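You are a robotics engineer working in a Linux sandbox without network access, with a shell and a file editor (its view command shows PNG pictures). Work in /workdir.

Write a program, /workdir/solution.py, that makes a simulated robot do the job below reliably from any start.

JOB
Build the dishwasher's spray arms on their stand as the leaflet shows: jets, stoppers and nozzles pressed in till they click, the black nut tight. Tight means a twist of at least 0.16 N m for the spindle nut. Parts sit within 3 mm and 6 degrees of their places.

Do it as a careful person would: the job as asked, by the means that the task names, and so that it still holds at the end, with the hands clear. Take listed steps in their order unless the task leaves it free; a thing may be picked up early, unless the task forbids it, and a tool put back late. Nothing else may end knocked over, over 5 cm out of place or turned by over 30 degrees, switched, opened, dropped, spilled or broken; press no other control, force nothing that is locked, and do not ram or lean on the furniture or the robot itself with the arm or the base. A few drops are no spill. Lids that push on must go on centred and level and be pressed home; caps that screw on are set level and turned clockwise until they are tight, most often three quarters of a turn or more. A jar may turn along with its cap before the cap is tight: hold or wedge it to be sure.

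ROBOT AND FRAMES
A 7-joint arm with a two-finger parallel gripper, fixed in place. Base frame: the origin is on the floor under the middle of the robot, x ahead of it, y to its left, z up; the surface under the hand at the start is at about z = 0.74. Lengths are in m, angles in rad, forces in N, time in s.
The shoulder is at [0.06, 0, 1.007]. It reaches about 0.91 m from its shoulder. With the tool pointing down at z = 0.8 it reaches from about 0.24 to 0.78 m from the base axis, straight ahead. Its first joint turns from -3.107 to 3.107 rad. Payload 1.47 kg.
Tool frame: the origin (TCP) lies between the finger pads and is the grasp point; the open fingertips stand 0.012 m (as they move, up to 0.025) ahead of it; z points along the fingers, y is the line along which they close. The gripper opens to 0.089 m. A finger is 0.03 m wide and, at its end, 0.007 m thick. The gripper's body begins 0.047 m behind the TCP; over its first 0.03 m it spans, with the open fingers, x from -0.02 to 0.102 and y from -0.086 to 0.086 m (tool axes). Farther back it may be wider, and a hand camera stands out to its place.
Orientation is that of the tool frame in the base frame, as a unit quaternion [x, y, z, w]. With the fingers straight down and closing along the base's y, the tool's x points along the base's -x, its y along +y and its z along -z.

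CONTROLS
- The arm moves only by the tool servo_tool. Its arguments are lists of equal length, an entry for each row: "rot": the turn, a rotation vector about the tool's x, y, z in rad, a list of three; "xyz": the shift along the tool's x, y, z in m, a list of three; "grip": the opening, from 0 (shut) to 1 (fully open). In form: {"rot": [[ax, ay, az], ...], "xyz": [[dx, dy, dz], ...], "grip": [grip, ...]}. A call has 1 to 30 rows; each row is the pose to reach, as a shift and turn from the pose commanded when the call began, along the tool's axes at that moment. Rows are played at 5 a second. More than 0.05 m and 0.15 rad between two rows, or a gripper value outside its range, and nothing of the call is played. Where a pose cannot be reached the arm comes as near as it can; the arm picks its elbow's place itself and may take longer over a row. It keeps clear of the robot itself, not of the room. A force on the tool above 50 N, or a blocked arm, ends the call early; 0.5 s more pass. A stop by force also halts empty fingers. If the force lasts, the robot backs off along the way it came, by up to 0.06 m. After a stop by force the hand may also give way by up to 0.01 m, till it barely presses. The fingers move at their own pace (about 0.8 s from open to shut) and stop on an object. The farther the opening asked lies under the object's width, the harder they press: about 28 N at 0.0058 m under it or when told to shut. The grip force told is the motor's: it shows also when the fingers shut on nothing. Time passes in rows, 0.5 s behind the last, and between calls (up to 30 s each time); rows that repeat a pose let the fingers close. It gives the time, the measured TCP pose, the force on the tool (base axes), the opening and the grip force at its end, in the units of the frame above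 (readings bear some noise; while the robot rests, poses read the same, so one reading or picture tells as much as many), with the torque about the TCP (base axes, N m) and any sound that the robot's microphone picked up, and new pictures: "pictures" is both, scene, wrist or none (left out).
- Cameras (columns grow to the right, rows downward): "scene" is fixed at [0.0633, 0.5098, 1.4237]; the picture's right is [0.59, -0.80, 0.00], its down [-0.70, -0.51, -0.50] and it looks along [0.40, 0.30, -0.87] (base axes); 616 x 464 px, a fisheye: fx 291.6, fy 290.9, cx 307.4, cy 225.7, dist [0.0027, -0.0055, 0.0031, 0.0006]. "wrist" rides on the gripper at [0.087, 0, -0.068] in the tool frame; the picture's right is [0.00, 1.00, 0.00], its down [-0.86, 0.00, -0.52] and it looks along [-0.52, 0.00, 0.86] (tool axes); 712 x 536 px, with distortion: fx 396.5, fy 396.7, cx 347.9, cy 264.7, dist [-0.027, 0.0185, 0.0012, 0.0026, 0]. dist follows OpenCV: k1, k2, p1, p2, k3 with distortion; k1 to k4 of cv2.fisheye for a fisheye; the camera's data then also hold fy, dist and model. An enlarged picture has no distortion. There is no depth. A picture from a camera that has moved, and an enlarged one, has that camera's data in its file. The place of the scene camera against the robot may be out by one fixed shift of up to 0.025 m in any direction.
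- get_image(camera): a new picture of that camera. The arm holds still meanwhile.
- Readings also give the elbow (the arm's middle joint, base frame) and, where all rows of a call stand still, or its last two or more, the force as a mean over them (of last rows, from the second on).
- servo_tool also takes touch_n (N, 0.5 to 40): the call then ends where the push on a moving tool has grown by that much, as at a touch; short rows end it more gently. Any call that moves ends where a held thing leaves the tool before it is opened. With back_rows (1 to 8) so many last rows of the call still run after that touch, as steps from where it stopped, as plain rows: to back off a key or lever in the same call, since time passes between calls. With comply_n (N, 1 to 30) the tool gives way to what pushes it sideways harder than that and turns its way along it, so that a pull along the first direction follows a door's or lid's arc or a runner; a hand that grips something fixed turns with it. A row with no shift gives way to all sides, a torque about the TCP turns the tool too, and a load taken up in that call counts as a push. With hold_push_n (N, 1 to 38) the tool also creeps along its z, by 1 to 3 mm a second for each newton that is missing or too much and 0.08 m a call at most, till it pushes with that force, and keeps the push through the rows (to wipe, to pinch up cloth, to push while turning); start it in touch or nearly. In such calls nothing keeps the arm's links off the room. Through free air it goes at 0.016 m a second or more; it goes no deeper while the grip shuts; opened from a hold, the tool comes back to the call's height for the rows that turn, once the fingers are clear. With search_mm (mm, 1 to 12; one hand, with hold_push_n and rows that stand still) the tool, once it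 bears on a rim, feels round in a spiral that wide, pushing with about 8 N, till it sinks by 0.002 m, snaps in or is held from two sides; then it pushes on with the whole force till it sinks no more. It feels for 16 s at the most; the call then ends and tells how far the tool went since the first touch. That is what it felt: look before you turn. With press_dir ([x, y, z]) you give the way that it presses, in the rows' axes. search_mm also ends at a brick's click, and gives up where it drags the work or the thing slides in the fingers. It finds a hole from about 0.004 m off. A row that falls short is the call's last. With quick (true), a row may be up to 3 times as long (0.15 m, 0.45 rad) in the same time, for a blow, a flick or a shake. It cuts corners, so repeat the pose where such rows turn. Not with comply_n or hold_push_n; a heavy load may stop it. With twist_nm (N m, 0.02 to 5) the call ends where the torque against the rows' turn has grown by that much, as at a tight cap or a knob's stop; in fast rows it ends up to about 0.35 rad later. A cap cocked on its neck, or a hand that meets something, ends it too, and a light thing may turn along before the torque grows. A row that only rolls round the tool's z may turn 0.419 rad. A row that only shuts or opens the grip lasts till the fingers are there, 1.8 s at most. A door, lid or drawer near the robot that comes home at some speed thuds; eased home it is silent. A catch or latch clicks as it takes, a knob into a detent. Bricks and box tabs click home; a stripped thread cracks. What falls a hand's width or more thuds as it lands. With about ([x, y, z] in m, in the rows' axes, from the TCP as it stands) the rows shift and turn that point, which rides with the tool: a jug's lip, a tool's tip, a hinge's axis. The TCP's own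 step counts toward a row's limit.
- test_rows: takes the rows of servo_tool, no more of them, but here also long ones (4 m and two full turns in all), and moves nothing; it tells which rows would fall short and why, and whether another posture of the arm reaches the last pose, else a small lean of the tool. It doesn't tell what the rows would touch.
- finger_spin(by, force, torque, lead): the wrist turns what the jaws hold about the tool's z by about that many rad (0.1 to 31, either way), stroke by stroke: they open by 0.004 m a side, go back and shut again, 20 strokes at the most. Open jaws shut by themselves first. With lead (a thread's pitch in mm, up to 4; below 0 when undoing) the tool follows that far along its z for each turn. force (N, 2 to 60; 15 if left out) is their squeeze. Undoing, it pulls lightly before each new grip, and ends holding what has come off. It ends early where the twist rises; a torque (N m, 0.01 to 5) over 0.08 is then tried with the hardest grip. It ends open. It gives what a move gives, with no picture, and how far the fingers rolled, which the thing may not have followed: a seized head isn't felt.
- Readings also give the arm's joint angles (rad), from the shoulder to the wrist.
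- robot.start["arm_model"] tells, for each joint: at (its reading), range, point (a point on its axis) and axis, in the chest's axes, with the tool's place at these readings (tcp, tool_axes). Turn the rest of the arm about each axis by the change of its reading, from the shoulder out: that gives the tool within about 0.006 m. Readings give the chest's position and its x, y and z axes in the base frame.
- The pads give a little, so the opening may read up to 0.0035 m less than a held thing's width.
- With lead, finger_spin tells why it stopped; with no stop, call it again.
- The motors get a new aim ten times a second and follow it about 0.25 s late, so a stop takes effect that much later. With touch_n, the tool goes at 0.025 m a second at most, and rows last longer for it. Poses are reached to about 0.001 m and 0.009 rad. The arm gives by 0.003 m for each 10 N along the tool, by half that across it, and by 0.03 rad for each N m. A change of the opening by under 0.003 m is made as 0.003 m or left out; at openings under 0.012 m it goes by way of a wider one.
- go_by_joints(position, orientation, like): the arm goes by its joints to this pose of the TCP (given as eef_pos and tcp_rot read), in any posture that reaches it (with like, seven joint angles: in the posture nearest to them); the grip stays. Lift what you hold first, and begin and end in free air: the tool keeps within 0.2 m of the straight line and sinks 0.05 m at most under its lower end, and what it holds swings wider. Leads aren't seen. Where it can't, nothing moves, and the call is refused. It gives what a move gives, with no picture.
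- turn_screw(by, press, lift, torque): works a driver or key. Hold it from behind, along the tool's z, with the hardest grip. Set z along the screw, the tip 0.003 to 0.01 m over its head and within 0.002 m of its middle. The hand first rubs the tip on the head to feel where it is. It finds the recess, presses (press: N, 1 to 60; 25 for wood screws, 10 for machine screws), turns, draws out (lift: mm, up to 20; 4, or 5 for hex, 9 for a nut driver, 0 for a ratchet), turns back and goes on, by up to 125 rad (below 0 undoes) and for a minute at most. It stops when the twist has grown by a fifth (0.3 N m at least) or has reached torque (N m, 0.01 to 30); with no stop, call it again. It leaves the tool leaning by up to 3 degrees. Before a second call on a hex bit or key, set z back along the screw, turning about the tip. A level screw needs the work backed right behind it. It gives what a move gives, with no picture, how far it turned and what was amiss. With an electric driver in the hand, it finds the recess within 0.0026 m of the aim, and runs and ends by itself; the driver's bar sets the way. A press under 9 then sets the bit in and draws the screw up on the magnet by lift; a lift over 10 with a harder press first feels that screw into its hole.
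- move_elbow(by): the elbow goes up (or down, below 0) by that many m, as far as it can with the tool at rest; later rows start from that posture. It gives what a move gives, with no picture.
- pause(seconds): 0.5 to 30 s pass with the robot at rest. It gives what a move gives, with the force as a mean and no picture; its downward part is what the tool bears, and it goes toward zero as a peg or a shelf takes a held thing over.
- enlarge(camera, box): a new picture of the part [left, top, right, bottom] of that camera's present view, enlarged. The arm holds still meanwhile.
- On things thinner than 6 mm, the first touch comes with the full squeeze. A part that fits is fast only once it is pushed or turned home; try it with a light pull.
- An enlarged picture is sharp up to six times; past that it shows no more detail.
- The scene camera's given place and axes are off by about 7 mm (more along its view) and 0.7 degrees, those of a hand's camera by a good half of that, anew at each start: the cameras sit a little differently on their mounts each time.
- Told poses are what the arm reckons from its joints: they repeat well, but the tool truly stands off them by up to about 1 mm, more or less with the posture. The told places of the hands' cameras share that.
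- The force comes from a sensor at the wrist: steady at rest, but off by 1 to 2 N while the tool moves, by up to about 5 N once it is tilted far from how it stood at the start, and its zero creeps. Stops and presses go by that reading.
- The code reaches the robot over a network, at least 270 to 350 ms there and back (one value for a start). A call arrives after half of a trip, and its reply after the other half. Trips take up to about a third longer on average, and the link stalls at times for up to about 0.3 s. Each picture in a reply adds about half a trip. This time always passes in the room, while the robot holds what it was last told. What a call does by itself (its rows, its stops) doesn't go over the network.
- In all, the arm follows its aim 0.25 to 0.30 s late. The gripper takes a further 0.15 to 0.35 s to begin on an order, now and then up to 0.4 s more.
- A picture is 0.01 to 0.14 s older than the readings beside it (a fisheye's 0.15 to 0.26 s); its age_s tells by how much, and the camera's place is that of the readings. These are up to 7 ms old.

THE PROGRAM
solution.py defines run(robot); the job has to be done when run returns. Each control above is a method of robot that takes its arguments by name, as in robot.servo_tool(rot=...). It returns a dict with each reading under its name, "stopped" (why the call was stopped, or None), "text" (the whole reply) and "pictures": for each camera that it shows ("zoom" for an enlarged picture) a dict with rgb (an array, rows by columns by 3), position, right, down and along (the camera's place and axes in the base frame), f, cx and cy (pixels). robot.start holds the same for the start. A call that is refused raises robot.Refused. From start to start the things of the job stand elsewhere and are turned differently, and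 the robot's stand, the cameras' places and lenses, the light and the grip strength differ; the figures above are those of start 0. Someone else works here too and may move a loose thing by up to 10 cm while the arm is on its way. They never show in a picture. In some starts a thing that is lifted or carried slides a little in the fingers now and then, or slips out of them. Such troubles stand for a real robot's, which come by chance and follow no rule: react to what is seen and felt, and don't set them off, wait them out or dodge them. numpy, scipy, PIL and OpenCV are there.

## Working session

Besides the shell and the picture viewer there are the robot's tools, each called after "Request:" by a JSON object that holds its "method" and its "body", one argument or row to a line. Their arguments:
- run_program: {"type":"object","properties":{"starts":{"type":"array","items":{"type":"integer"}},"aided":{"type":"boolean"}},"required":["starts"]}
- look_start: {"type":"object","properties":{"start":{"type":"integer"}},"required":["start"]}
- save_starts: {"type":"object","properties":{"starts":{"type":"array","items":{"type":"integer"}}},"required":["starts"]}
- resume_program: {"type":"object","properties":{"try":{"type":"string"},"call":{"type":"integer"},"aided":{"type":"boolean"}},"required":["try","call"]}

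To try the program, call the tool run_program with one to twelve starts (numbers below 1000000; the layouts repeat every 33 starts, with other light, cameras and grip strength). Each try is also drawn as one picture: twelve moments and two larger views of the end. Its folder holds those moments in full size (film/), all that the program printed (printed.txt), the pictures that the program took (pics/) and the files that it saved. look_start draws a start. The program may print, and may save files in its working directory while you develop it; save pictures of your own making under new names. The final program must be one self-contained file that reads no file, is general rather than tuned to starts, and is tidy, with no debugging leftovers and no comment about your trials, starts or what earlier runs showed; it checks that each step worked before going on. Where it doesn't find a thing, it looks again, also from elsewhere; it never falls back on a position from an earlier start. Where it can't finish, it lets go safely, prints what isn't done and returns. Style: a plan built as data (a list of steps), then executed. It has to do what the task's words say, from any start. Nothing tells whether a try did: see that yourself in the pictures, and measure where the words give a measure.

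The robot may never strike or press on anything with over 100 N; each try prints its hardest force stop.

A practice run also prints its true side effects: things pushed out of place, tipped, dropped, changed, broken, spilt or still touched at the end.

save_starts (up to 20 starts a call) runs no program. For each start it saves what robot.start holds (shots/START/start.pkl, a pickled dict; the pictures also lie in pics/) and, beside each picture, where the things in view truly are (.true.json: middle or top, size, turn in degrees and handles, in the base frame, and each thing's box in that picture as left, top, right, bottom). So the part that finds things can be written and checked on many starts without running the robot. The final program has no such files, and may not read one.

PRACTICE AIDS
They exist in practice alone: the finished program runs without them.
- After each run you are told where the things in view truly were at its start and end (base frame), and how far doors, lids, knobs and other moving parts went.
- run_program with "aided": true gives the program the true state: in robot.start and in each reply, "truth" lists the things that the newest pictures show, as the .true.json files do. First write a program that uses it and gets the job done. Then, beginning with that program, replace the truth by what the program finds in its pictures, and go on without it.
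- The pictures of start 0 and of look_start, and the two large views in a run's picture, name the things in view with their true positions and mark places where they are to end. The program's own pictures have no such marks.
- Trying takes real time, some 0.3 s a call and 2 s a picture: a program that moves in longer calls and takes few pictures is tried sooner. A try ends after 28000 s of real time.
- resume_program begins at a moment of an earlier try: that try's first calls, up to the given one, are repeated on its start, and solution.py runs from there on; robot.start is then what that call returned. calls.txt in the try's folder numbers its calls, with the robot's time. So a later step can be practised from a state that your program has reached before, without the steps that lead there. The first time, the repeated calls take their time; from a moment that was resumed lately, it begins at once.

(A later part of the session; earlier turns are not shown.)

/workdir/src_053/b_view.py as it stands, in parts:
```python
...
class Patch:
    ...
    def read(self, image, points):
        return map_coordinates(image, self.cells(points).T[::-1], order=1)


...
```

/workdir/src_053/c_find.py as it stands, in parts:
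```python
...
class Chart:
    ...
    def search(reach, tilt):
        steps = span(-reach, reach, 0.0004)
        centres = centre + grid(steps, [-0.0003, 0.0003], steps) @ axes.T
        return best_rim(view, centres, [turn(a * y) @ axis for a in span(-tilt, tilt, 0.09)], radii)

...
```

```bash
cd /workdir/dev; python3 - <<'E'
import glob,re
for f in sorted(glob.glob('../runs/053_*/log.txt')+glob.glob('../runs/04[678]_*/log.txt')):
    T=open(f).read()
    for part in ('wash','rinse'):
        m=re.search(r'STEP put the %s arm.*?(?=STEP|\Z)'%part,T,re.S)
        if not m: continue
        s=m.group(0); s=s[s.rfind(' held '):] if ' held ' in s else ''
        h=re.search(r'held [\d.]+ \[.*?\] (\[.*?\]) (\[.*?\])',s)
        z=[x for x in re.findall(r'mv \[ *\S+ +\S+ +(\S+?) *\].*touch',s)]
        print(f[8:20] if part=='wash' else '',part,h and (' '.join(h.group(1).split()),h.group(2).split()[0 if h.group(2)[1]!=' ' else 1]),' '.join(z),re.findall(r'lower (.*)',s),end='' if part=='wash' else '\n')
E
```

```text
046_start33/ wash ('[-4.8 0.2 2.9]', '[-0.015') 87. ['True 0.3'] rinse ('[0.2 0.3 0.9]', '[-0.036') 112.4 ['True 0.7']
046_start34/ wash ('[-0.3 -0.1 1.1]', '[-0.036')  []046_start35/ wash ('[-5.1 -0.2 3.6]', '[-0.022') 135.7 120.9 109.7 ['True -1.7'] rinse ('[-1.2 0.2 1. ]', '[-0.044') 124.9 117. ['True 1.2']
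046_start97/ wash ('[-3.7 0.3 2.6]', '[-0.031') 65.7 ['True 1.8'] rinse ('[-4.2 0.2 3.1]', '[-0.019') 108.7 ['True 0.5']
047_start34/ wash ('[-3.6 -0.2 2.7]', '[-0.025') 81.8 [] rinse ('[ 4.6 0. -2.1]', '[-0.001') 123.8 []
047_start67/ wash ('[-4. 0.3 2.6]', '[-0.014') 82.7 [] rinse ('[-3.8 0.3 3.1]', '[-0.011') 124.7 []
048_start105 wash ('[-4.4 0.1 3.5]', '[-0.016') 127.7 65.1 ['True -0.7'] rinse ('[-1.9 0.2 2.3]', '[-0.023') 133. 109.4 ['True -0.9']
048_start106 wash ('[-5.6 0.3 2.8]', '[-0.013') 65.1 ['True 0.4'] rinse ('[-2.8 0.2 1.8]', '[-0.024')  ['True 0.3']
048_start107 wash ('[-3.8 -0.3 3.9]', '[-0.039') 135.7 135.9 118.4 ['True 0.3'] rinse ('[-3. 0.1 2.3]', '[-0.011') 109.9 ['True 0.1']
048_start108 wash ('[4.1 0.3 1.8]', '[-0.065') 138.3 136.8 133.5 117.3 ['True 1.4'] rinse ('[-3.1 0. 3.2]', '[-0.011')  ['True -0.7']
048_start109 wash ('[-4.1 0.4 3. ]', '[-0.016') 132.3 132.6 106.5 ['True -0.6'] rinse ('[-3.6 0.3 2.4]', '[-0.021') 109.6 ['True 0.1']
048_start110 wash ('[-5. -0. 3.]', '[-0.016') 64.8 ['True -0.2'] rinse ('[-0.5 0.2 2.6]', '[-0.066')  ['True -0.2']
048_start111 wash ('[-4.9 0.1 3.1]', '[-0.02') 65.4 ['True 0.1'] rinse ('[ 0.3 0.2 -0.2]', '[-0.039')  ['True -0.4']
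048_start112 wash ('[ 0.8 -0.2 0.2]', '[-0.045') 132.5 71.6 65.4 ['True -0.1'] rinse ('[-3.6 0.3 3.1]', '[-0.01') 133. ['True -0.9']
048_start113 wash ('[-4.3 0.2 2.5]', '[-0.01') 112.7 ['True 0.1'] rinse ('[-0.3 0.2 0.5]', '[-0.025')  ['True -0.3']
048_start114 wash ('[-6.2 0.2 3.3]', '[-0.018') 65.1 ['True 0.2'] rinse ('[ 0.6 -0.1 3.4]', '[-0.087') 133.6 ['True 0.8']
048_start115 wash ('[-3.8 0.2 3. ]', '[-0.013') 132.3 106.9 ['True -0.7'] rinse ('[-3.9 0.2 3. ]', '[-0.009')  ['True -0.7']
048_start130 wash ('[-1.2 0.3 0.7]', '[-0.042') 65. ['True -0.1'] rinse ('[ 4.6 -0.1 -3. ]', '[-0.006')  ['True 0.2']
053_start116 wash ('[-4.9 0.3 3.4]', '[-0.009') 132.1 131.7 ['True -0.8'] rinse ('[-3.6 0.1 3.4]', '[-0.006') 115.2 ['True -1.2']
053_start117 wash ('[-4.5 0.3 2.5]', '[-0.013') 117.2 65.1 ['True 0.2'] rinse ('[-3. 0.2 2.8]', '[-0.01')  ['True -0.3']
053_start118 wash ('[-5.9 0.2 3.5]', '[-0.014') 85.5 ['True 0.5'] rinse ('[0. 0.3 0.4]', '[-0.044')  ['True 0.3']
053_start119 wash ('[-0.4 -0.2 5.5]', '[-0.094') 112.6 67.6 ['True 0.8'] rinse ('[-1. 0.1 0.8]', '[-0.044') 115.3 114.8 114.3 114.1 122.2 ['False 4.6', 'True 2.5']
053_start120 wash ('[-5.8 0.1 3.5]', '[-0.014')  ['True 0.4'] rinse ('[-1.3 0.3 3.6]', '[-0.08')  ['True 0.1']
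053_start121 wash ('[-4.7 0.3 4.2]', '[-0.013') 88.1 ['True -0.4'] rinse ('[-3.8 0.1 3.4]', '[-0.018') 110.1 ['True -0.1']
053_start122 wash ('[-6.1 0.2 4.2]', '[-0.01') 133.5 120.4 65.5 ['True -0.1'] rinse ('[-4.7 0.2 3.7]', '[-0.006')  ['True -0.7']
053_start123 wash ('[-4.1 -0.4 4.1]', '[-0.049') 76.6 ['True 0.3'] rinse ('[-3.8 0.2 2.7]', '[-0.013')  ['True -0.9']
053_start124 wash ('[-5.4 0.3 3.4]', '[-0.005') 87.5 ['True -0.3'] rinse ('[-4.7 0.2 3.7]', '[-0.009')  ['True -0.2']
053_start125 wash ('[-4.2 0.3 3.7]', '[-0.015')  ['True -0.3'] rinse ('[ 4.9 -0. 1. ]', '[-0.063') 150.3 138.4 128.4 118.8 115. 114.7 113.8 113.9 ['False 3.4', 'True 2.9']
053_start126 wash ('[-5.5 0.2 3.6]', '[-0.013') 108. ['True -0.2'] rinse ('[-2.3 0.1 1.7]', '[-0.027')  ['True -0.1']
053_start127 wash ('[-5.7 0.3 3.3]', '[-0.017') 65.3 ['True 0.3'] rinse ('[-5. 0.2 3.1]', '[-0.015') 109.5 ['True -0.1']
```

```bash
cd /workdir/src; wc -l *.py; cat h_job.py
```

```text
   164 a_base.py
   332 b_view.py
   259 c_find.py
   231 d_bench.py
   201 e_arm.py
   279 f_grips.py
   177 g_hand.py
   627 h_job.py
  2270 total


# ---------------------------------------------------------------------------------------------
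# Fetching parts
# ---------------------------------------------------------------------------------------------

SURVEY_HEIGHT, LOOK_HEIGHT = 0.42, 0.26
SURVEY = ((-0.25, -0.12), (-0.33, 0.08), (0.0, 0.08), (0.33, 0.08), (0.25, -0.12))
WIDER_SURVEY = ((0.55, -0.15), (0.6, 0.1), (0.35, 0.3), (0.15, 0.0), (0.0, -0.2), (-0.15, 0.0),
                (-0.35, 0.3), (-0.6, 0.1), (-0.55, -0.15))


class Fetcher:
    """Finds the parts, and takes them up in a grip from which they can be fitted."""

    def __init__(self, robot):
        self.arm = Arm(robot.start)
        self.hand, self.bench = Hand(robot, self.arm), Bench(self.arm.shoulder)
        self.planner = Planner(self.arm, self.bench)
        self.tried = []             # the places where a part has been gone for

    def travel(self, reaches, what):
        """Goes to the first of the poses that there is a way to."""
        hand = self.hand
        for reach in islice(reaches, 5):
            routes = self.planner.carrying_routes(hand.joints, reach.posture, hand.held.centre) if hand.held else []
            if hand.go(reach.posture, self.bench.obstacles(), routes):
                return reach
        raise Mishap(f"there is no way to {what}")

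    def look(self, target, height):
        self.travel(self.planner.viewpoints(target, height), "a point of view")
        self.hand.open_to(FULL_OPENING)
        return self.hand.picture()

    def look_round(self, spots):
        """Views of spots that are given along and across the stand."""
        stand, views = self.bench.stand, []
        for along, across in spots:
            try:
                views.append(self.look(stand.centre + along * stand.axis + across * stand.across, SURVEY_HEIGHT))
            except Mishap:
                self.hand.shift(0.02 * UP)
        return views

    def find_stand(self):
        hand, shoulder, views = self.hand, self.arm.shoulder, []
        heading = self.planner.outward(hand.place)
        for swing in (0.0, 0.55, -0.55, 1.1, -1.1, -1.65):
            views.append(self.look(shoulder + 0.47 * level(heading + np.copysign(1, heading) * swing), 0.46))
            hand.optics.table_tint = table_tint(views)
            stand, score = Chart(views, shoulder, 0.9).locate(PLATE)
            if score > 0.7:
                break
        else:
            raise Mishap("the stand isn't to be seen")
        if stand.across @ (stand.centre - shoulder) < 0:
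            stand.axis = -stand.axis
        self.bench.stand = stand
        views += self.look_round(SURVEY)
        hand.optics.table_tint, hand.optics.mount = table_tint(views), find_mount(views)
        self.bench.read_survey(views)
        self.measure_stand()

    def measure_stand(self):
        """The plate's direction and, from several sides, the place of the spindle."""
        hand, bench, sightings = self.hand, self.bench, []
        view = self.look(bench.stand.centre, 0.3)
        near, _ = Chart([view], bench.stand.centre, 0.25, cell=0.002).refine(bench.stand)
        stand = measure_stand(view, near)
        top = at_height(stand.centre, BOSS_TOP)
        for side in (0, 1, -1):
            if side:
                self.travel(self.planner.viewpoints(top, 0.3, side * np.array([1.5, 1.2, 0.9])), "a point of view")
            view = hand.zoom(top, 0.04)
            boss = find_rim(view, top, BOSS_RADIUS, 0.01, 0.0004)
            if boss is None:
                raise Mishap("the stand's spindle isn't to be seen")
            sightings.append((view, boss))
        bench.stand = Thing(PLATE, at_height(square_mount(hand.optics, sightings), PLATE.height / 2), stand.axis)

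    def see_rinse_arm(self):
        """Measures which way the rinse arm points; it turns freely on the spindle."""
        arm = self.bench.arm_on_stand(RINSE_ARM)
        axis = measure_rinse_arm(self.look(arm.centre, 0.38), arm)
        if axis is None:
            raise Mishap("the rinse arm isn't to be seen")
        self.bench.rinse_axis = axis
        return replace(arm, axis=axis)

    def survey(self, wanted=None):
        """Looks over the whole table, and farther round if a wanted kind of part doesn't show."""
        if RINSE_ARM in dict(STACK[:self.bench.stacked]):
            self.see_rinse_arm()
        views = self.look_round(SURVEY)
        self.bench.read_survey(views)
        if wanted is not None and not self.bench.loose(wanted):
            self.bench.read_survey(views + self.look_round(WIDER_SURVEY))

    def find(self, kind):
        """The loose part of a kind that is easiest to take."""
        if not self.bench.loose(kind):
            self.survey(kind)
        parts = self.bench.loose(kind)
        if not parts:
            raise Mishap(f"no {kind.name} is to be seen")
        return self.choose(parts, lambda part: not self.planner.has_grip(part, worst=READY))

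    def choose(self, parts, is_hard):
        """Of the parts least often gone for, an easy one near the stand."""
        part = min(parts, key=lambda part: (self.tries(part), is_hard(part),
                                            apart(part.centre, self.bench.stand.centre)))
        self.tried.append(part.centre)
        return part

    def tries(self, part):
        return sum(apart(part.centre, place) < 0.012 for place in self.tried)

    def review(self, part):
        """The part and its neighbours as they lie now, from above."""
        bench = self.bench
        view = self.look(part.centre, 0.36 if isinstance(part.kind, Slab) else LOOK_HEIGHT)
        if bench.slab_moved(view):
            raise Mishap("things have been moved")
        bench.note_parts(view, 0.22)
        if isinstance(part.kind, Slab):
            bench.slabs[part.kind] = Chart([view], part.centre, 0.25, cell=0.002).refine(part)[0]
        now = min(bench.loose(part.kind), key=lambda other: apart(other.centre, part.centre), default=None)
        if now is None or apart(now.centre, part.centre) > 0.12:
            raise Mishap(f"the {part.kind.name} isn't where it was")
        if isinstance(now.kind, Round):
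            self.refit(now, None)
        return now

    def refit(self, part, axes):
        """Measures the part in an enlarged picture, if it shows; it may rest along any of the axes."""
        bench, kind = self.bench, part.kind
        view = self.hand.zoom(part.centre, 0.04)
        if isinstance(kind, Round):
            hidden = bench.lookalikes(kind)
            if share_shown(view, part, hidden) < 0.65:
                return
            fitted, score = fit_part(view, kind, part.centre, bench.support(part.centre), hidden, axes)
            if score < 0.55:
                raise Mishap(f"the {kind.name} isn't where it was")
            part.centre, part.axis, part.seen_from = fitted.centre, fitted.axis, fitted.seen_from
        if isinstance(kind, Slab) or not (kind.stem or part.lying):
            half = thickness(kind) / 2 * UP
            top = find_rim(view, part.centre + half, kind.face, 0.012 if isinstance(kind, Slab) else 0.004)
            if top is not None:
                part.centre = top - half
            elif isinstance(kind, Slab):
                raise Mishap(f"the {kind.name} isn't where it was")

    def hover_over(self, part):
        """Brings the open fingers over the part.  Returns the grip that they are set for."""
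        hand = self.hand
        for _ in range(3):
            first = next(self.planner.grips(part), None)
            if first is None:
                break
            hand.open_to(first.opening)
            came_by = self.travel(self.planner.grips(part), f"the {part.kind.name}")
            self.refit(part, [part.axis])
            for grip in islice(self.planner.grips(part), 12):
                if (grip.hold.rank <= came_by.hold.rank and np.abs(grip.posture - came_by.posture).max() < 0.3
                        and np.linalg.norm(rotvec(grip.axes.T @ came_by.axes)) < 0.3):
                    hand.move(grip.place + HOVER * UP, grip.axes, grip.opening)
                    return grip
        raise Mishap(f"the fingers find no room at the {part.kind.name}")

    def go_down(self, grip):
        """Lowers the open fingers, feeling to both sides for a way past what they touch."""
        hand = self.hand
        for aside in (0.0, 0.0015, -0.0015, 0.003, -0.003):
            place = grip.place + aside * grip.axes[:, 1] * [1, 1, 0]
            if aside:
                hand.move(at_height(place, hand.aim[2]))
            if not hand.move(place, touch_n=4):
                return
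            low_enough = hand.place[2] < place[2] + 0.0015
            hand.move(at_height(hand.aim, hand.place[2] + (0.001 if low_enough else 0.004)))
            if low_enough:
                return
        raise Mishap("the fingers met something")

    def grasp(self, part):
        """Shuts the fingers on a part.  Returns the grip."""
        hand, kind = self.hand, part.kind
        grip = self.hover_over(part)
        self.go_down(grip)
        hand.move(opening=0.0)
        if hand.opening < 0.004 or (grip.hold.rank == READY and not -0.004 < hand.opening - grip.hold.width < 0.003):
            hand.open_to(grip.opening)
            raise Mishap(f"the fingers missed the {kind.name}")
        place, in_plane = at_height(grip.place, hand.aim[2]), np.array([1, 0, 1])
        axis = UP if isinstance(kind, Slab) else part.axis
        hand.held = Held(part, grip, (part.centre - place) @ grip.axes * in_plane,
                         unit(axis @ grip.axes * in_plane + [1e-9, 0, 0]), (surface(part) - place) @ grip.axes)
        self.bench.remove(part)
        return grip

    def lift(self):
        hand, held, place = self.hand, self.hand.held, self.hand.aim
        out = self.planner.way_out(held.part)
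        if (out.any() and hand.shift(out + 0.003 * UP, touch_n=15)) or hand.shift(HOVER * UP, touch_n=15):
            hand.move(place, step=0.005)
            hand.open_to(held.grip.opening)
            raise Mishap(f"the {held.part.kind.name} catches on something")

    def release(self, outcome):
        """Opens the fingers and takes them away from a part that is to lie as `outcome`."""
        hand = self.hand
        hand.open_to(max(hand.held.grip.opening, hand.opening + 0.008))
        self.bench.add(outcome)
        hand.shift(HOVER * UP, step=0.015)
        return outcome

    def put_down(self):
        """Lays the held part on a free spot, where it is easy to take."""
        hand, held = self.hand, self.hand.held
        landing = self.travel(self.planner.landings(held.part, held.grip), "a free spot")
        hand.move(landing.place + 0.02 * UP)
        hand.move(landing.place - 0.001 * UP, touch_n=2.5)
        hand.move(at_height(hand.aim, hand.place[2] + 0.0005))
        return self.release(landing.outcome)

    def put_away(self):
        """Brings the part just grasped to a free spot; in an awkward grip, along the table if it can be."""
        hand, held = self.hand, self.hand.held
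        shift = next(self.planner.slides(held.part, held.grip), None) if held.grip.hold.rank > EASY else None
        if shift is None:
            self.lift()
            return self.put_down()
        hand.shift(0.001 * UP)
        hand.shift(shift, touch_n=10)
        return self.release(replace(held.part, centre=hand.place + hand.axes @ held.centre))

    def make_room(self, part):
        """Puts away the nearest neighbour of a part that the fingers can't get at."""
        others = [other for other in self.bench.parts
                  if other is not part and apart(other.centre, part.centre) < 0.08]
        for other in sorted(others, key=lambda other: apart(other.centre, part.centre)):
            if self.planner.has_grip(other):
                self.grasp(other)
                self.put_away()
                return

    def take(self, kind):
        part = self.find(kind)
        for _ in range(4):
            part = self.review(part)
            if not self.planner.has_grip(part):
                self.make_room(part)
            if self.grasp(part).hold.rank == READY:
                self.lift()
                return self.hand.held
            part = self.put_away()
        raise Mishap(f"the {kind.name} can't be gripped for fitting")

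    def clear_stand(self):
        """Moves the parts that the spray arms would cover."""
        bench, planner = self.bench, self.planner
        bench.note_parts(self.look(bench.stand.centre, 0.3), 0.27)
        for _ in range(len(bench.parts)):
            covered = [part for part in bench.parts if apart(part.centre, bench.stand.centre) < 0.27
                       and self.tries(part) < 4 and not planner.is_handy(part, STACKED_BEFORE[part.kind])]
            if not covered:
                return
            part = self.review(self.choose(covered, lambda part: not planner.is_handy(part)))
            if planner.has_grip(part):
                self.grasp(part)
                self.put_away()
            else:
                self.make_room(part)

    def recover(self):
        """Gets clear after a mishap, empties the fingers and looks at all anew."""
        hand = self.hand
        hand.shift(np.clip(0.17 - hand.place[2], 0.0, HOVER) * UP, step=0.015)
        if hand.held is not None:
            self.put_down()
        if self.bench.chart is not None:
            self.survey()

    def let_go(self):
        """Sets a part that is still held down on whatever is under it."""
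        hand = self.hand
        if hand.held is not None:
            hand.move(at_height(hand.aim, 0.02), touch_n=2.5)
            hand.open_to(hand.opening + 0.01)
            hand.shift(HOVER * UP, step=0.015)


# ---------------------------------------------------------------------------------------------
# Fitting parts
# ---------------------------------------------------------------------------------------------

FIRM_PUSH = 33                  # more newtons than any peg needs


class Builder(Fetcher):
    """Fits the parts to the stand."""

    last_taken = None           # the entry of STACK that was last in the fingers; it may have slid down by itself

    def check_held(self, view=None):
        """Brings the held part's place in the fingers up to date."""
        hand, held = self.hand, self.hand.held
        top, kind = held.centre + held.half, held.part.kind
        view = view or hand.zoom(hand.place + hand.axes @ top, kind.face + 0.014)
        found = measure_held(view, top, held.axis, top_rims(kind))
        if found is None:
            raise Mishap(f"the {kind.name} doesn't sit right in the fingers")
        slide, axis, ray = found[0] - top, found[1], unit(top - CAMERA_PLACE)
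        aside = slide - (slide @ ray) * ray
        if np.arccos(min(axis @ held.axis, 1.0)) > 0.08:
            held.axis = unit(axis * [1, 0, 1])
        trust = 1.0 if np.linalg.norm(aside) > 0.0015 else 0.7 * isinstance(kind, Round)
        held.centre = top + aside + trust * (slide - aside) - held.half

    def give_way(self):
        """Yields to what pushes or cocks the held part on the spindle.  Returns whether anything did."""
        hand, flat = self.hand, np.array([1, 1, 0])
        bore = hand.aim_axes @ hand.held.centre
        cocking = (hand.torque - hand.rest_torque - np.cross(bore, hand.push)) * flat
        cocked, pushed = np.linalg.norm(cocking) > 0.12, np.linalg.norm(hand.push * flat) > 1.5
        swing = turn(0.015 * unit(cocking)) if cocked else np.eye(3)
        hand.move(hand.aim + bore - swing @ bore + GIVE * hand.push, swing @ hand.aim_axes)
        return cocked or pushed

    def slide(self, height):
        """Moves the held part's foot along the spindle to a height.  Returns whether it got there."""
        hand = self.hand
        sense = np.sign(height - hand.foot[2])
        for _ in range(7):
            goal = height + 0.002 * sense - (hand.aim_axes @ hand.held.foot)[2]
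            touched = hand.move(at_height(hand.aim, goal), step=0.004, touch_n=5)
            short = sense * (height - hand.foot[2])
            if not touched or short < 0.0015:
                return True
            hand.shift(0.002 * sense * UP, rest=2)
            blocked = -sense * hand.push[2] > 4 and sense * (height - hand.foot[2]) > short - 0.001
            if not self.give_way() and blocked:
                break
        return short < 0.0025

    def over_spindle(self, kind, seat):
        """Holds the part upright just over the spindle.  Returns the height to lower it to."""
        hand, held = self.hand, self.hand.held
        reach = self.travel(self.planner.spindle_poses(kind, held.foot, seat), "the spindle")
        self.check_held()
        axes = reach.axes @ turn([0, held.upright_lean, 0])
        foot = axes @ held.foot
        hand.move(at_height(self.bench.stand.centre, SPINDLE_TOP + 0.006) - foot, axes)
        hand.tare()
        return max(seat, self.planner.lowest_over_spindle(kind) + foot[2])

    def stack(self, index):
        """Puts a part of the stack over the spindle and lowers it to its seat."""
        hand, bench, (kind, seat) = self.hand, self.bench, STACK[index]
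        seat += NUT_TRAVEL * (kind is NUT)
        if self.last_taken == index and self.is_seated(kind, seat):
            bench.stacked = index + 1
            self.survey()
            return
        self.take(kind)
        self.last_taken = index
        height = self.over_spindle(kind, seat)
        home = self.slide(height)
        if not home and self.slide(SPINDLE_TOP + 0.02):
            raise Mishap(f"the {kind.name} doesn't go down the spindle")
        hand.move(at_height(hand.aim, hand.place[2]))
        hand.open_to(hand.opening + 0.012)
        hand.move(at_height(hand.aim, SPINDLE_TOP + 0.06), step=0.015)
        if not ((home and height < seat + 0.002) or self.is_seated(kind, seat)):
            raise Mishap(f"the {kind.name} isn't on its seat")
        bench.stacked = index + 1

    def is_seated(self, kind, seat):
        """Whether a part that the fingers didn't lead all the way is on its seat."""
        top = at_height(self.bench.stand.centre, seat + thickness(kind))
        if seat > BOSS_TOP:
            return abs(self.feel_top(top, 0.024 if isinstance(kind, Slab) else 0.017)) < 0.0025
        for twist in (None, 1.0, -1.0, 0.0):
            if twist is not None:
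                self.travel(self.planner.viewpoints(top + 0.05 * self.bench.stand.axis, 0.25, [twist]), "the spindle")
            rim = find_rim(self.hand.zoom(top, 0.03), top, kind.face, 0.002, least_score=0.3)
            if rim is not None and apart(rim, top) < 0.0025:
                return True
        return False

    def feel_top(self, top, opening=0.017):
        """How far over a point the stack ends, felt with a finger on each side of the spindle."""
        hand, planner = self.hand, self.planner
        hand.open_to(opening)
        poses = planner.from_above(top, planner.headings(top), opening, SPINDLE_TOP + 0.045 - top[2])
        reach = self.travel(poses, "the spindle")
        hover = hand.aim
        hand.move(reach.place - 0.004 * UP, reach.axes, step=0.004, touch_n=3)
        rise = hand.place[2] - reach.place[2]
        hand.move(hover, reach.axes, step=0.015)
        return rise

    def tighten_nut(self):
        hand, top = self.hand, at_height(self.bench.stand.centre, NUT_SEAT + NUT.length)
        rise = self.feel_top(top)
        if rise < -0.0025:
            raise Mishap("the nut isn't on the spindle")
        hand.open_to(2 * NUT.radius + 0.012)
        hand.move(at_height(hand.aim, NUT_SEAT + rise + 0.005 + fingertip(2 * NUT.radius)), step=0.01)
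        for _ in range(1 + int(rise / 0.0033)):
            if hand.spin(by=14, force=15, torque=0.25, lead=1.5):
                break
        hand.move(opening=0.0, rest=2)
        free = hand.torque[2]
        for _ in range(25):
            hand.move(axes=hand.aim_axes @ turn([0, 0, 0.012]), rest=2)
            tight = hand.torque[2] - free > NUT_TORQUE + 0.08
            if tight:
                break
        hand.open_to(0.05)
        hand.shift(HOVER * UP, step=0.015)
        if not tight or self.feel_top(top) > 0.0025:
            raise Mishap("the nut isn't tight on its seat")

    def square_rinse_arm(self, tolerance):
        """Turns the rinse arm till it lies crosswise."""
        hand, bench = self.hand, self.bench
        for _ in range(7):
            arm = self.see_rinse_arm()
            axis = arm.axis
            off = wrap(2 * (bearing(bench.stand.across) - bearing(axis))) / 2
            if abs(off) < tolerance:
                return
            ends = [at_height(arm.centre + side * np.mean(RINSE_ARM.holes) * axis, RINSE_SEAT + 0.004)
                    for side in (-1, 1)]
            reach = self.travel((reach for end in ends for reach in self.planner.from_above(
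                end, [bearing(axis), bearing(-axis)], 0.04)), "the rinse arm")
            hand.open_to(0.04)
            hand.move(reach.place, step=0.015)
            hand.open_to(RINSE_ARM.width + 0.0015)
            for angle in np.linspace(0, np.clip(off, -0.45, 0.45), 4)[1:]:
                swing = turn(angle * UP)
                hand.move(arm.centre + swing @ (reach.place - arm.centre), swing @ reach.axes, step=0.003)
            bench.rinse_axis = swing @ axis
            hand.open_to(0.04)
            hand.shift(HOVER * UP, step=0.015)
        raise Mishap("the rinse arm doesn't stay crosswise")

    def aim_peg(self, reach, arm_kind, distance):
        """Brings the held peg over its hole.  Returns the hole's place."""
        hand, held = self.hand, self.hand.held
        hole = self.bench.hole(arm_kind, distance)
        hole = find_rim(hand.zoom(hole, 0.03), hole, arm_kind.mouth, 0.012 if arm_kind.tipping else 0.004)
        if hole is None:
            raise Mishap("the hole isn't to be seen")
        hand.move(hole + 0.015 * UP - reach.axes @ held.foot, reach.axes)
        view = hand.zoom(hole + 0.018 * UP, 0.022)
        closer = find_rim(view, hole, arm_kind.mouth, 0.003)
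        self.check_held(view)
        if -held.foot[0] - PAD_HALF_WIDTH < held.part.kind.stem_length - 0.002:
            raise Mishap(f"the {held.part.kind.name} has slid too far into the fingers")
        return hole if closer is None else closer

    def bear_down(self, force):
        for _ in range(6):
            if self.hand.push[2] > force:
                return
            self.hand.shift(-0.001 * UP, rest=2)

    def press(self, floor, force, sway=0.0):
        """Pushes down till there is a click, easing whatever binds.  Returns whether there was one."""
        hand, clicks = self.hand, self.hand.clicks
        while hand.clicks <= clicks:
            if hand.push[2] > force or hand.place[2] < floor:
                return False
            hand.shift(GIVE / 2 * hand.push * [1, 1, 0] - 0.002 * UP, rest=2, sway=sway)
        return True

    def insert_peg(self, hole, upright, arm_kind):
        """Leads the held peg into the hole and presses it.  Returns whether it clicked.

        An arm that tips would swing away from a touch on the hole's edge, so there the peg is set
        down beside the hole, leaning as the arm will, and is slid in.
        """
        hand, outward = self.hand, level(bearing(hole - self.bench.stand.centre))
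        sink = arm_kind.tipping * apart(hole, self.bench.stand.centre)
        axes = turn(arm_kind.tipping * np.cross(UP, outward)) @ upright
        mouth = hole - axes @ hand.held.foot - sink * UP
        hand.move(mouth - 0.006 * outward * bool(sink) + (sink + 0.004) * UP, axes)
        hand.tare()
        if sink:
            hand.move(at_height(hand.aim, mouth[2] - 0.001), step=0.003, rest=2)
            self.bear_down(2.5)
            hand.shift(0.01 * outward - 0.001 * UP, step=0.0015, rest=1)
            hand.move(at_height(mouth, hand.aim[2] - 0.001), step=0.002, rest=2)
        else:
            hand.move(mouth - 0.005 * UP, step=0.003, rest=2)
        floor, sway = mouth[2] - hand.held.part.kind.stem_length - 0.002 - sink / 2, 0.0007 * bool(sink)
        return self.press(floor, 11, sway) or (
            hand.place[2] < mouth[2] - 0.002 - sink / 5 and self.press(floor, 19, sway))

    def peg_depth(self, hole, arm_kind):
        """Eases the push and measures how deep the held peg is in the hole."""
        hand = self.hand
        for _ in range(5):
            if hand.push[2] > 5:
                hand.shift(GIVE * (hand.push - 3 * UP), rest=2)
        self.check_held()
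        sink = arm_kind.tipping * apart(hole, self.bench.stand.centre)
        return hole[2] - sink - hand.foot[2]

    def set_peg(self, peg, arm_kind, distance):
        """Takes a peg and puts it into its hole, as far as the grip on it allows."""
        hand, bench = self.hand, self.bench
        held = self.take(peg)
        reach = self.travel(self.planner.peg_poses(arm_kind, distance, held.foot, held.upright_lean, peg), "the hole")
        hover = hand.aim
        for _ in range(3):
            hole = self.aim_peg(reach, arm_kind, distance)
            upright = tool_axes(bearing(reach.axes[:, 2]), held.upright_lean)
            clicks = hand.clicks
            depth = peg.stem_length if self.insert_peg(hole, upright, arm_kind) else self.peg_depth(hole, arm_kind)
            if depth > 0.004:
                break
            hand.move(at_height(hand.aim, reach.place[2] + 0.025), step=0.002)
            hand.move(hover, reach.axes)
        else:
            raise Mishap(f"the {peg.name} doesn't go into its hole")
        bench.pegs[arm_kind, distance] = False
        hand.move(hole - (depth + 0.0015) * UP - upright @ held.foot, upright, step=0.002, rest=2)
        hand.shift(GIVE / 2 * hand.push)
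        hand.open_to(2 * peg.radius + 0.006)
        hand.shift(0.03 * UP, step=0.01)
        hand.move(hover + 0.02 * UP)
        bench.pegs[arm_kind, distance] = hand.clicks > clicks

    def press_home(self, peg, arm_kind, distance):
        """Presses a peg that stands in its hole with the shut fingertips."""
        hand, bench = self.hand, self.bench
        top = bench.hole(arm_kind, distance) + (peg.length - peg.stem_length) * UP
        outward, sink = level(bearing(top - bench.stand.centre)), arm_kind.tipping * abs(distance)
        headings = bearing(outward) + np.pi / 2 * np.arange(4)
        reach = self.travel(self.planner.from_above(top, headings), f"the {peg.name}")
        axes = turn(arm_kind.tipping * np.cross(UP, outward)) @ reach.axes
        place = top + 0.03 * arm_kind.tipping * outward - fingertip(0.0) * axes[:, 2]
        hand.move(place + 0.012 * UP, axes, opening=0.0, step=0.01)
        hand.tare()
        clicks = hand.clicks
        hand.move(place + (0.002 - sink) * UP, step=0.002, rest=2)
        self.press(place[2] - 1.5 * sink - 0.004, FIRM_PUSH)
        firm, rise = hand.push[2] > FIRM_PUSH, hand.place[2] + sink - place[2]
        hand.move(place + 0.005 * UP, step=0.002)
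        hand.shift(HOVER * UP)
        if hand.clicks > clicks or (firm and rise < 0.002):
            bench.pegs[arm_kind, distance] = True
        else:
            if not firm:
                del bench.pegs[arm_kind, distance]
            raise Mishap(f"the {peg.name} doesn't click in")

    def fit_peg(self, peg, arm_kind, distance):
        for stage, due in ((self.set_peg, None), (self.press_home, False)):
            if self.bench.pegs.get((arm_kind, distance)) is due:
                if arm_kind is RINSE_ARM:
                    self.square_rinse_arm(0.1)
                stage(peg, arm_kind, distance)


# ---------------------------------------------------------------------------------------------
# The plan
# ---------------------------------------------------------------------------------------------


@dataclass(frozen=True)
class Step:
    name: str
    action: object
    arguments: tuple = ()


def make_plan():
    def stacking(*indices):
        return [Step(f"put the {STACK[index][0].name} on the spindle", Builder.stack, (index,))
                for index in indices]

    def pegs(peg, arm, distances):
        return [Step(f"press a {peg.name} into the {arm.name} at {side * distance:+.3f} m",
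                     Builder.fit_peg, (peg, arm, side * distance))
                for distance in distances for side in (-1, 1)]

    clearing = Step("clear the stand", Builder.clear_stand)
    return [Step("find the stand and the parts", Builder.find_stand),
            clearing, *stacking(0),
            clearing, *stacking(1),
            *pegs(JET, WASH_ARM, WASH_ARM.holes[:-1]),
            *pegs(STOPPER, WASH_ARM, WASH_ARM.holes[-1:]),
            *stacking(2),
            clearing, *stacking(3, 4, 5),
            Step("tighten the nut", Builder.tighten_nut),
            *pegs(NOZZLE, RINSE_ARM, RINSE_ARM.holes),
            Step("leave the rinse arm crosswise", Builder.square_rinse_arm, (0.035,))]


def attempt(builder, step, tries=5):
    """Does a step, trying again after a mishap.  Returns whether it is done."""
    for count in range(tries + 1):
        try:
            if count:
                builder.recover()
            if count < tries:
                step.action(builder, *step.arguments)
                return True
        except (Mishap, builder.hand.robot.Refused) as mishap:
            print(f"{step.name}: {mishap}")
    return False


def run(robot):
    builder, plan = Builder(robot), make_plan()
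    for index, step in enumerate(plan):
        if not attempt(builder, step):
            print("Not done:", "; ".join(left.name for left in plan[index:]))
            attempt(builder, Step("let go", Builder.let_go), tries=1)
            return
    print("The spray arms are built.")
```

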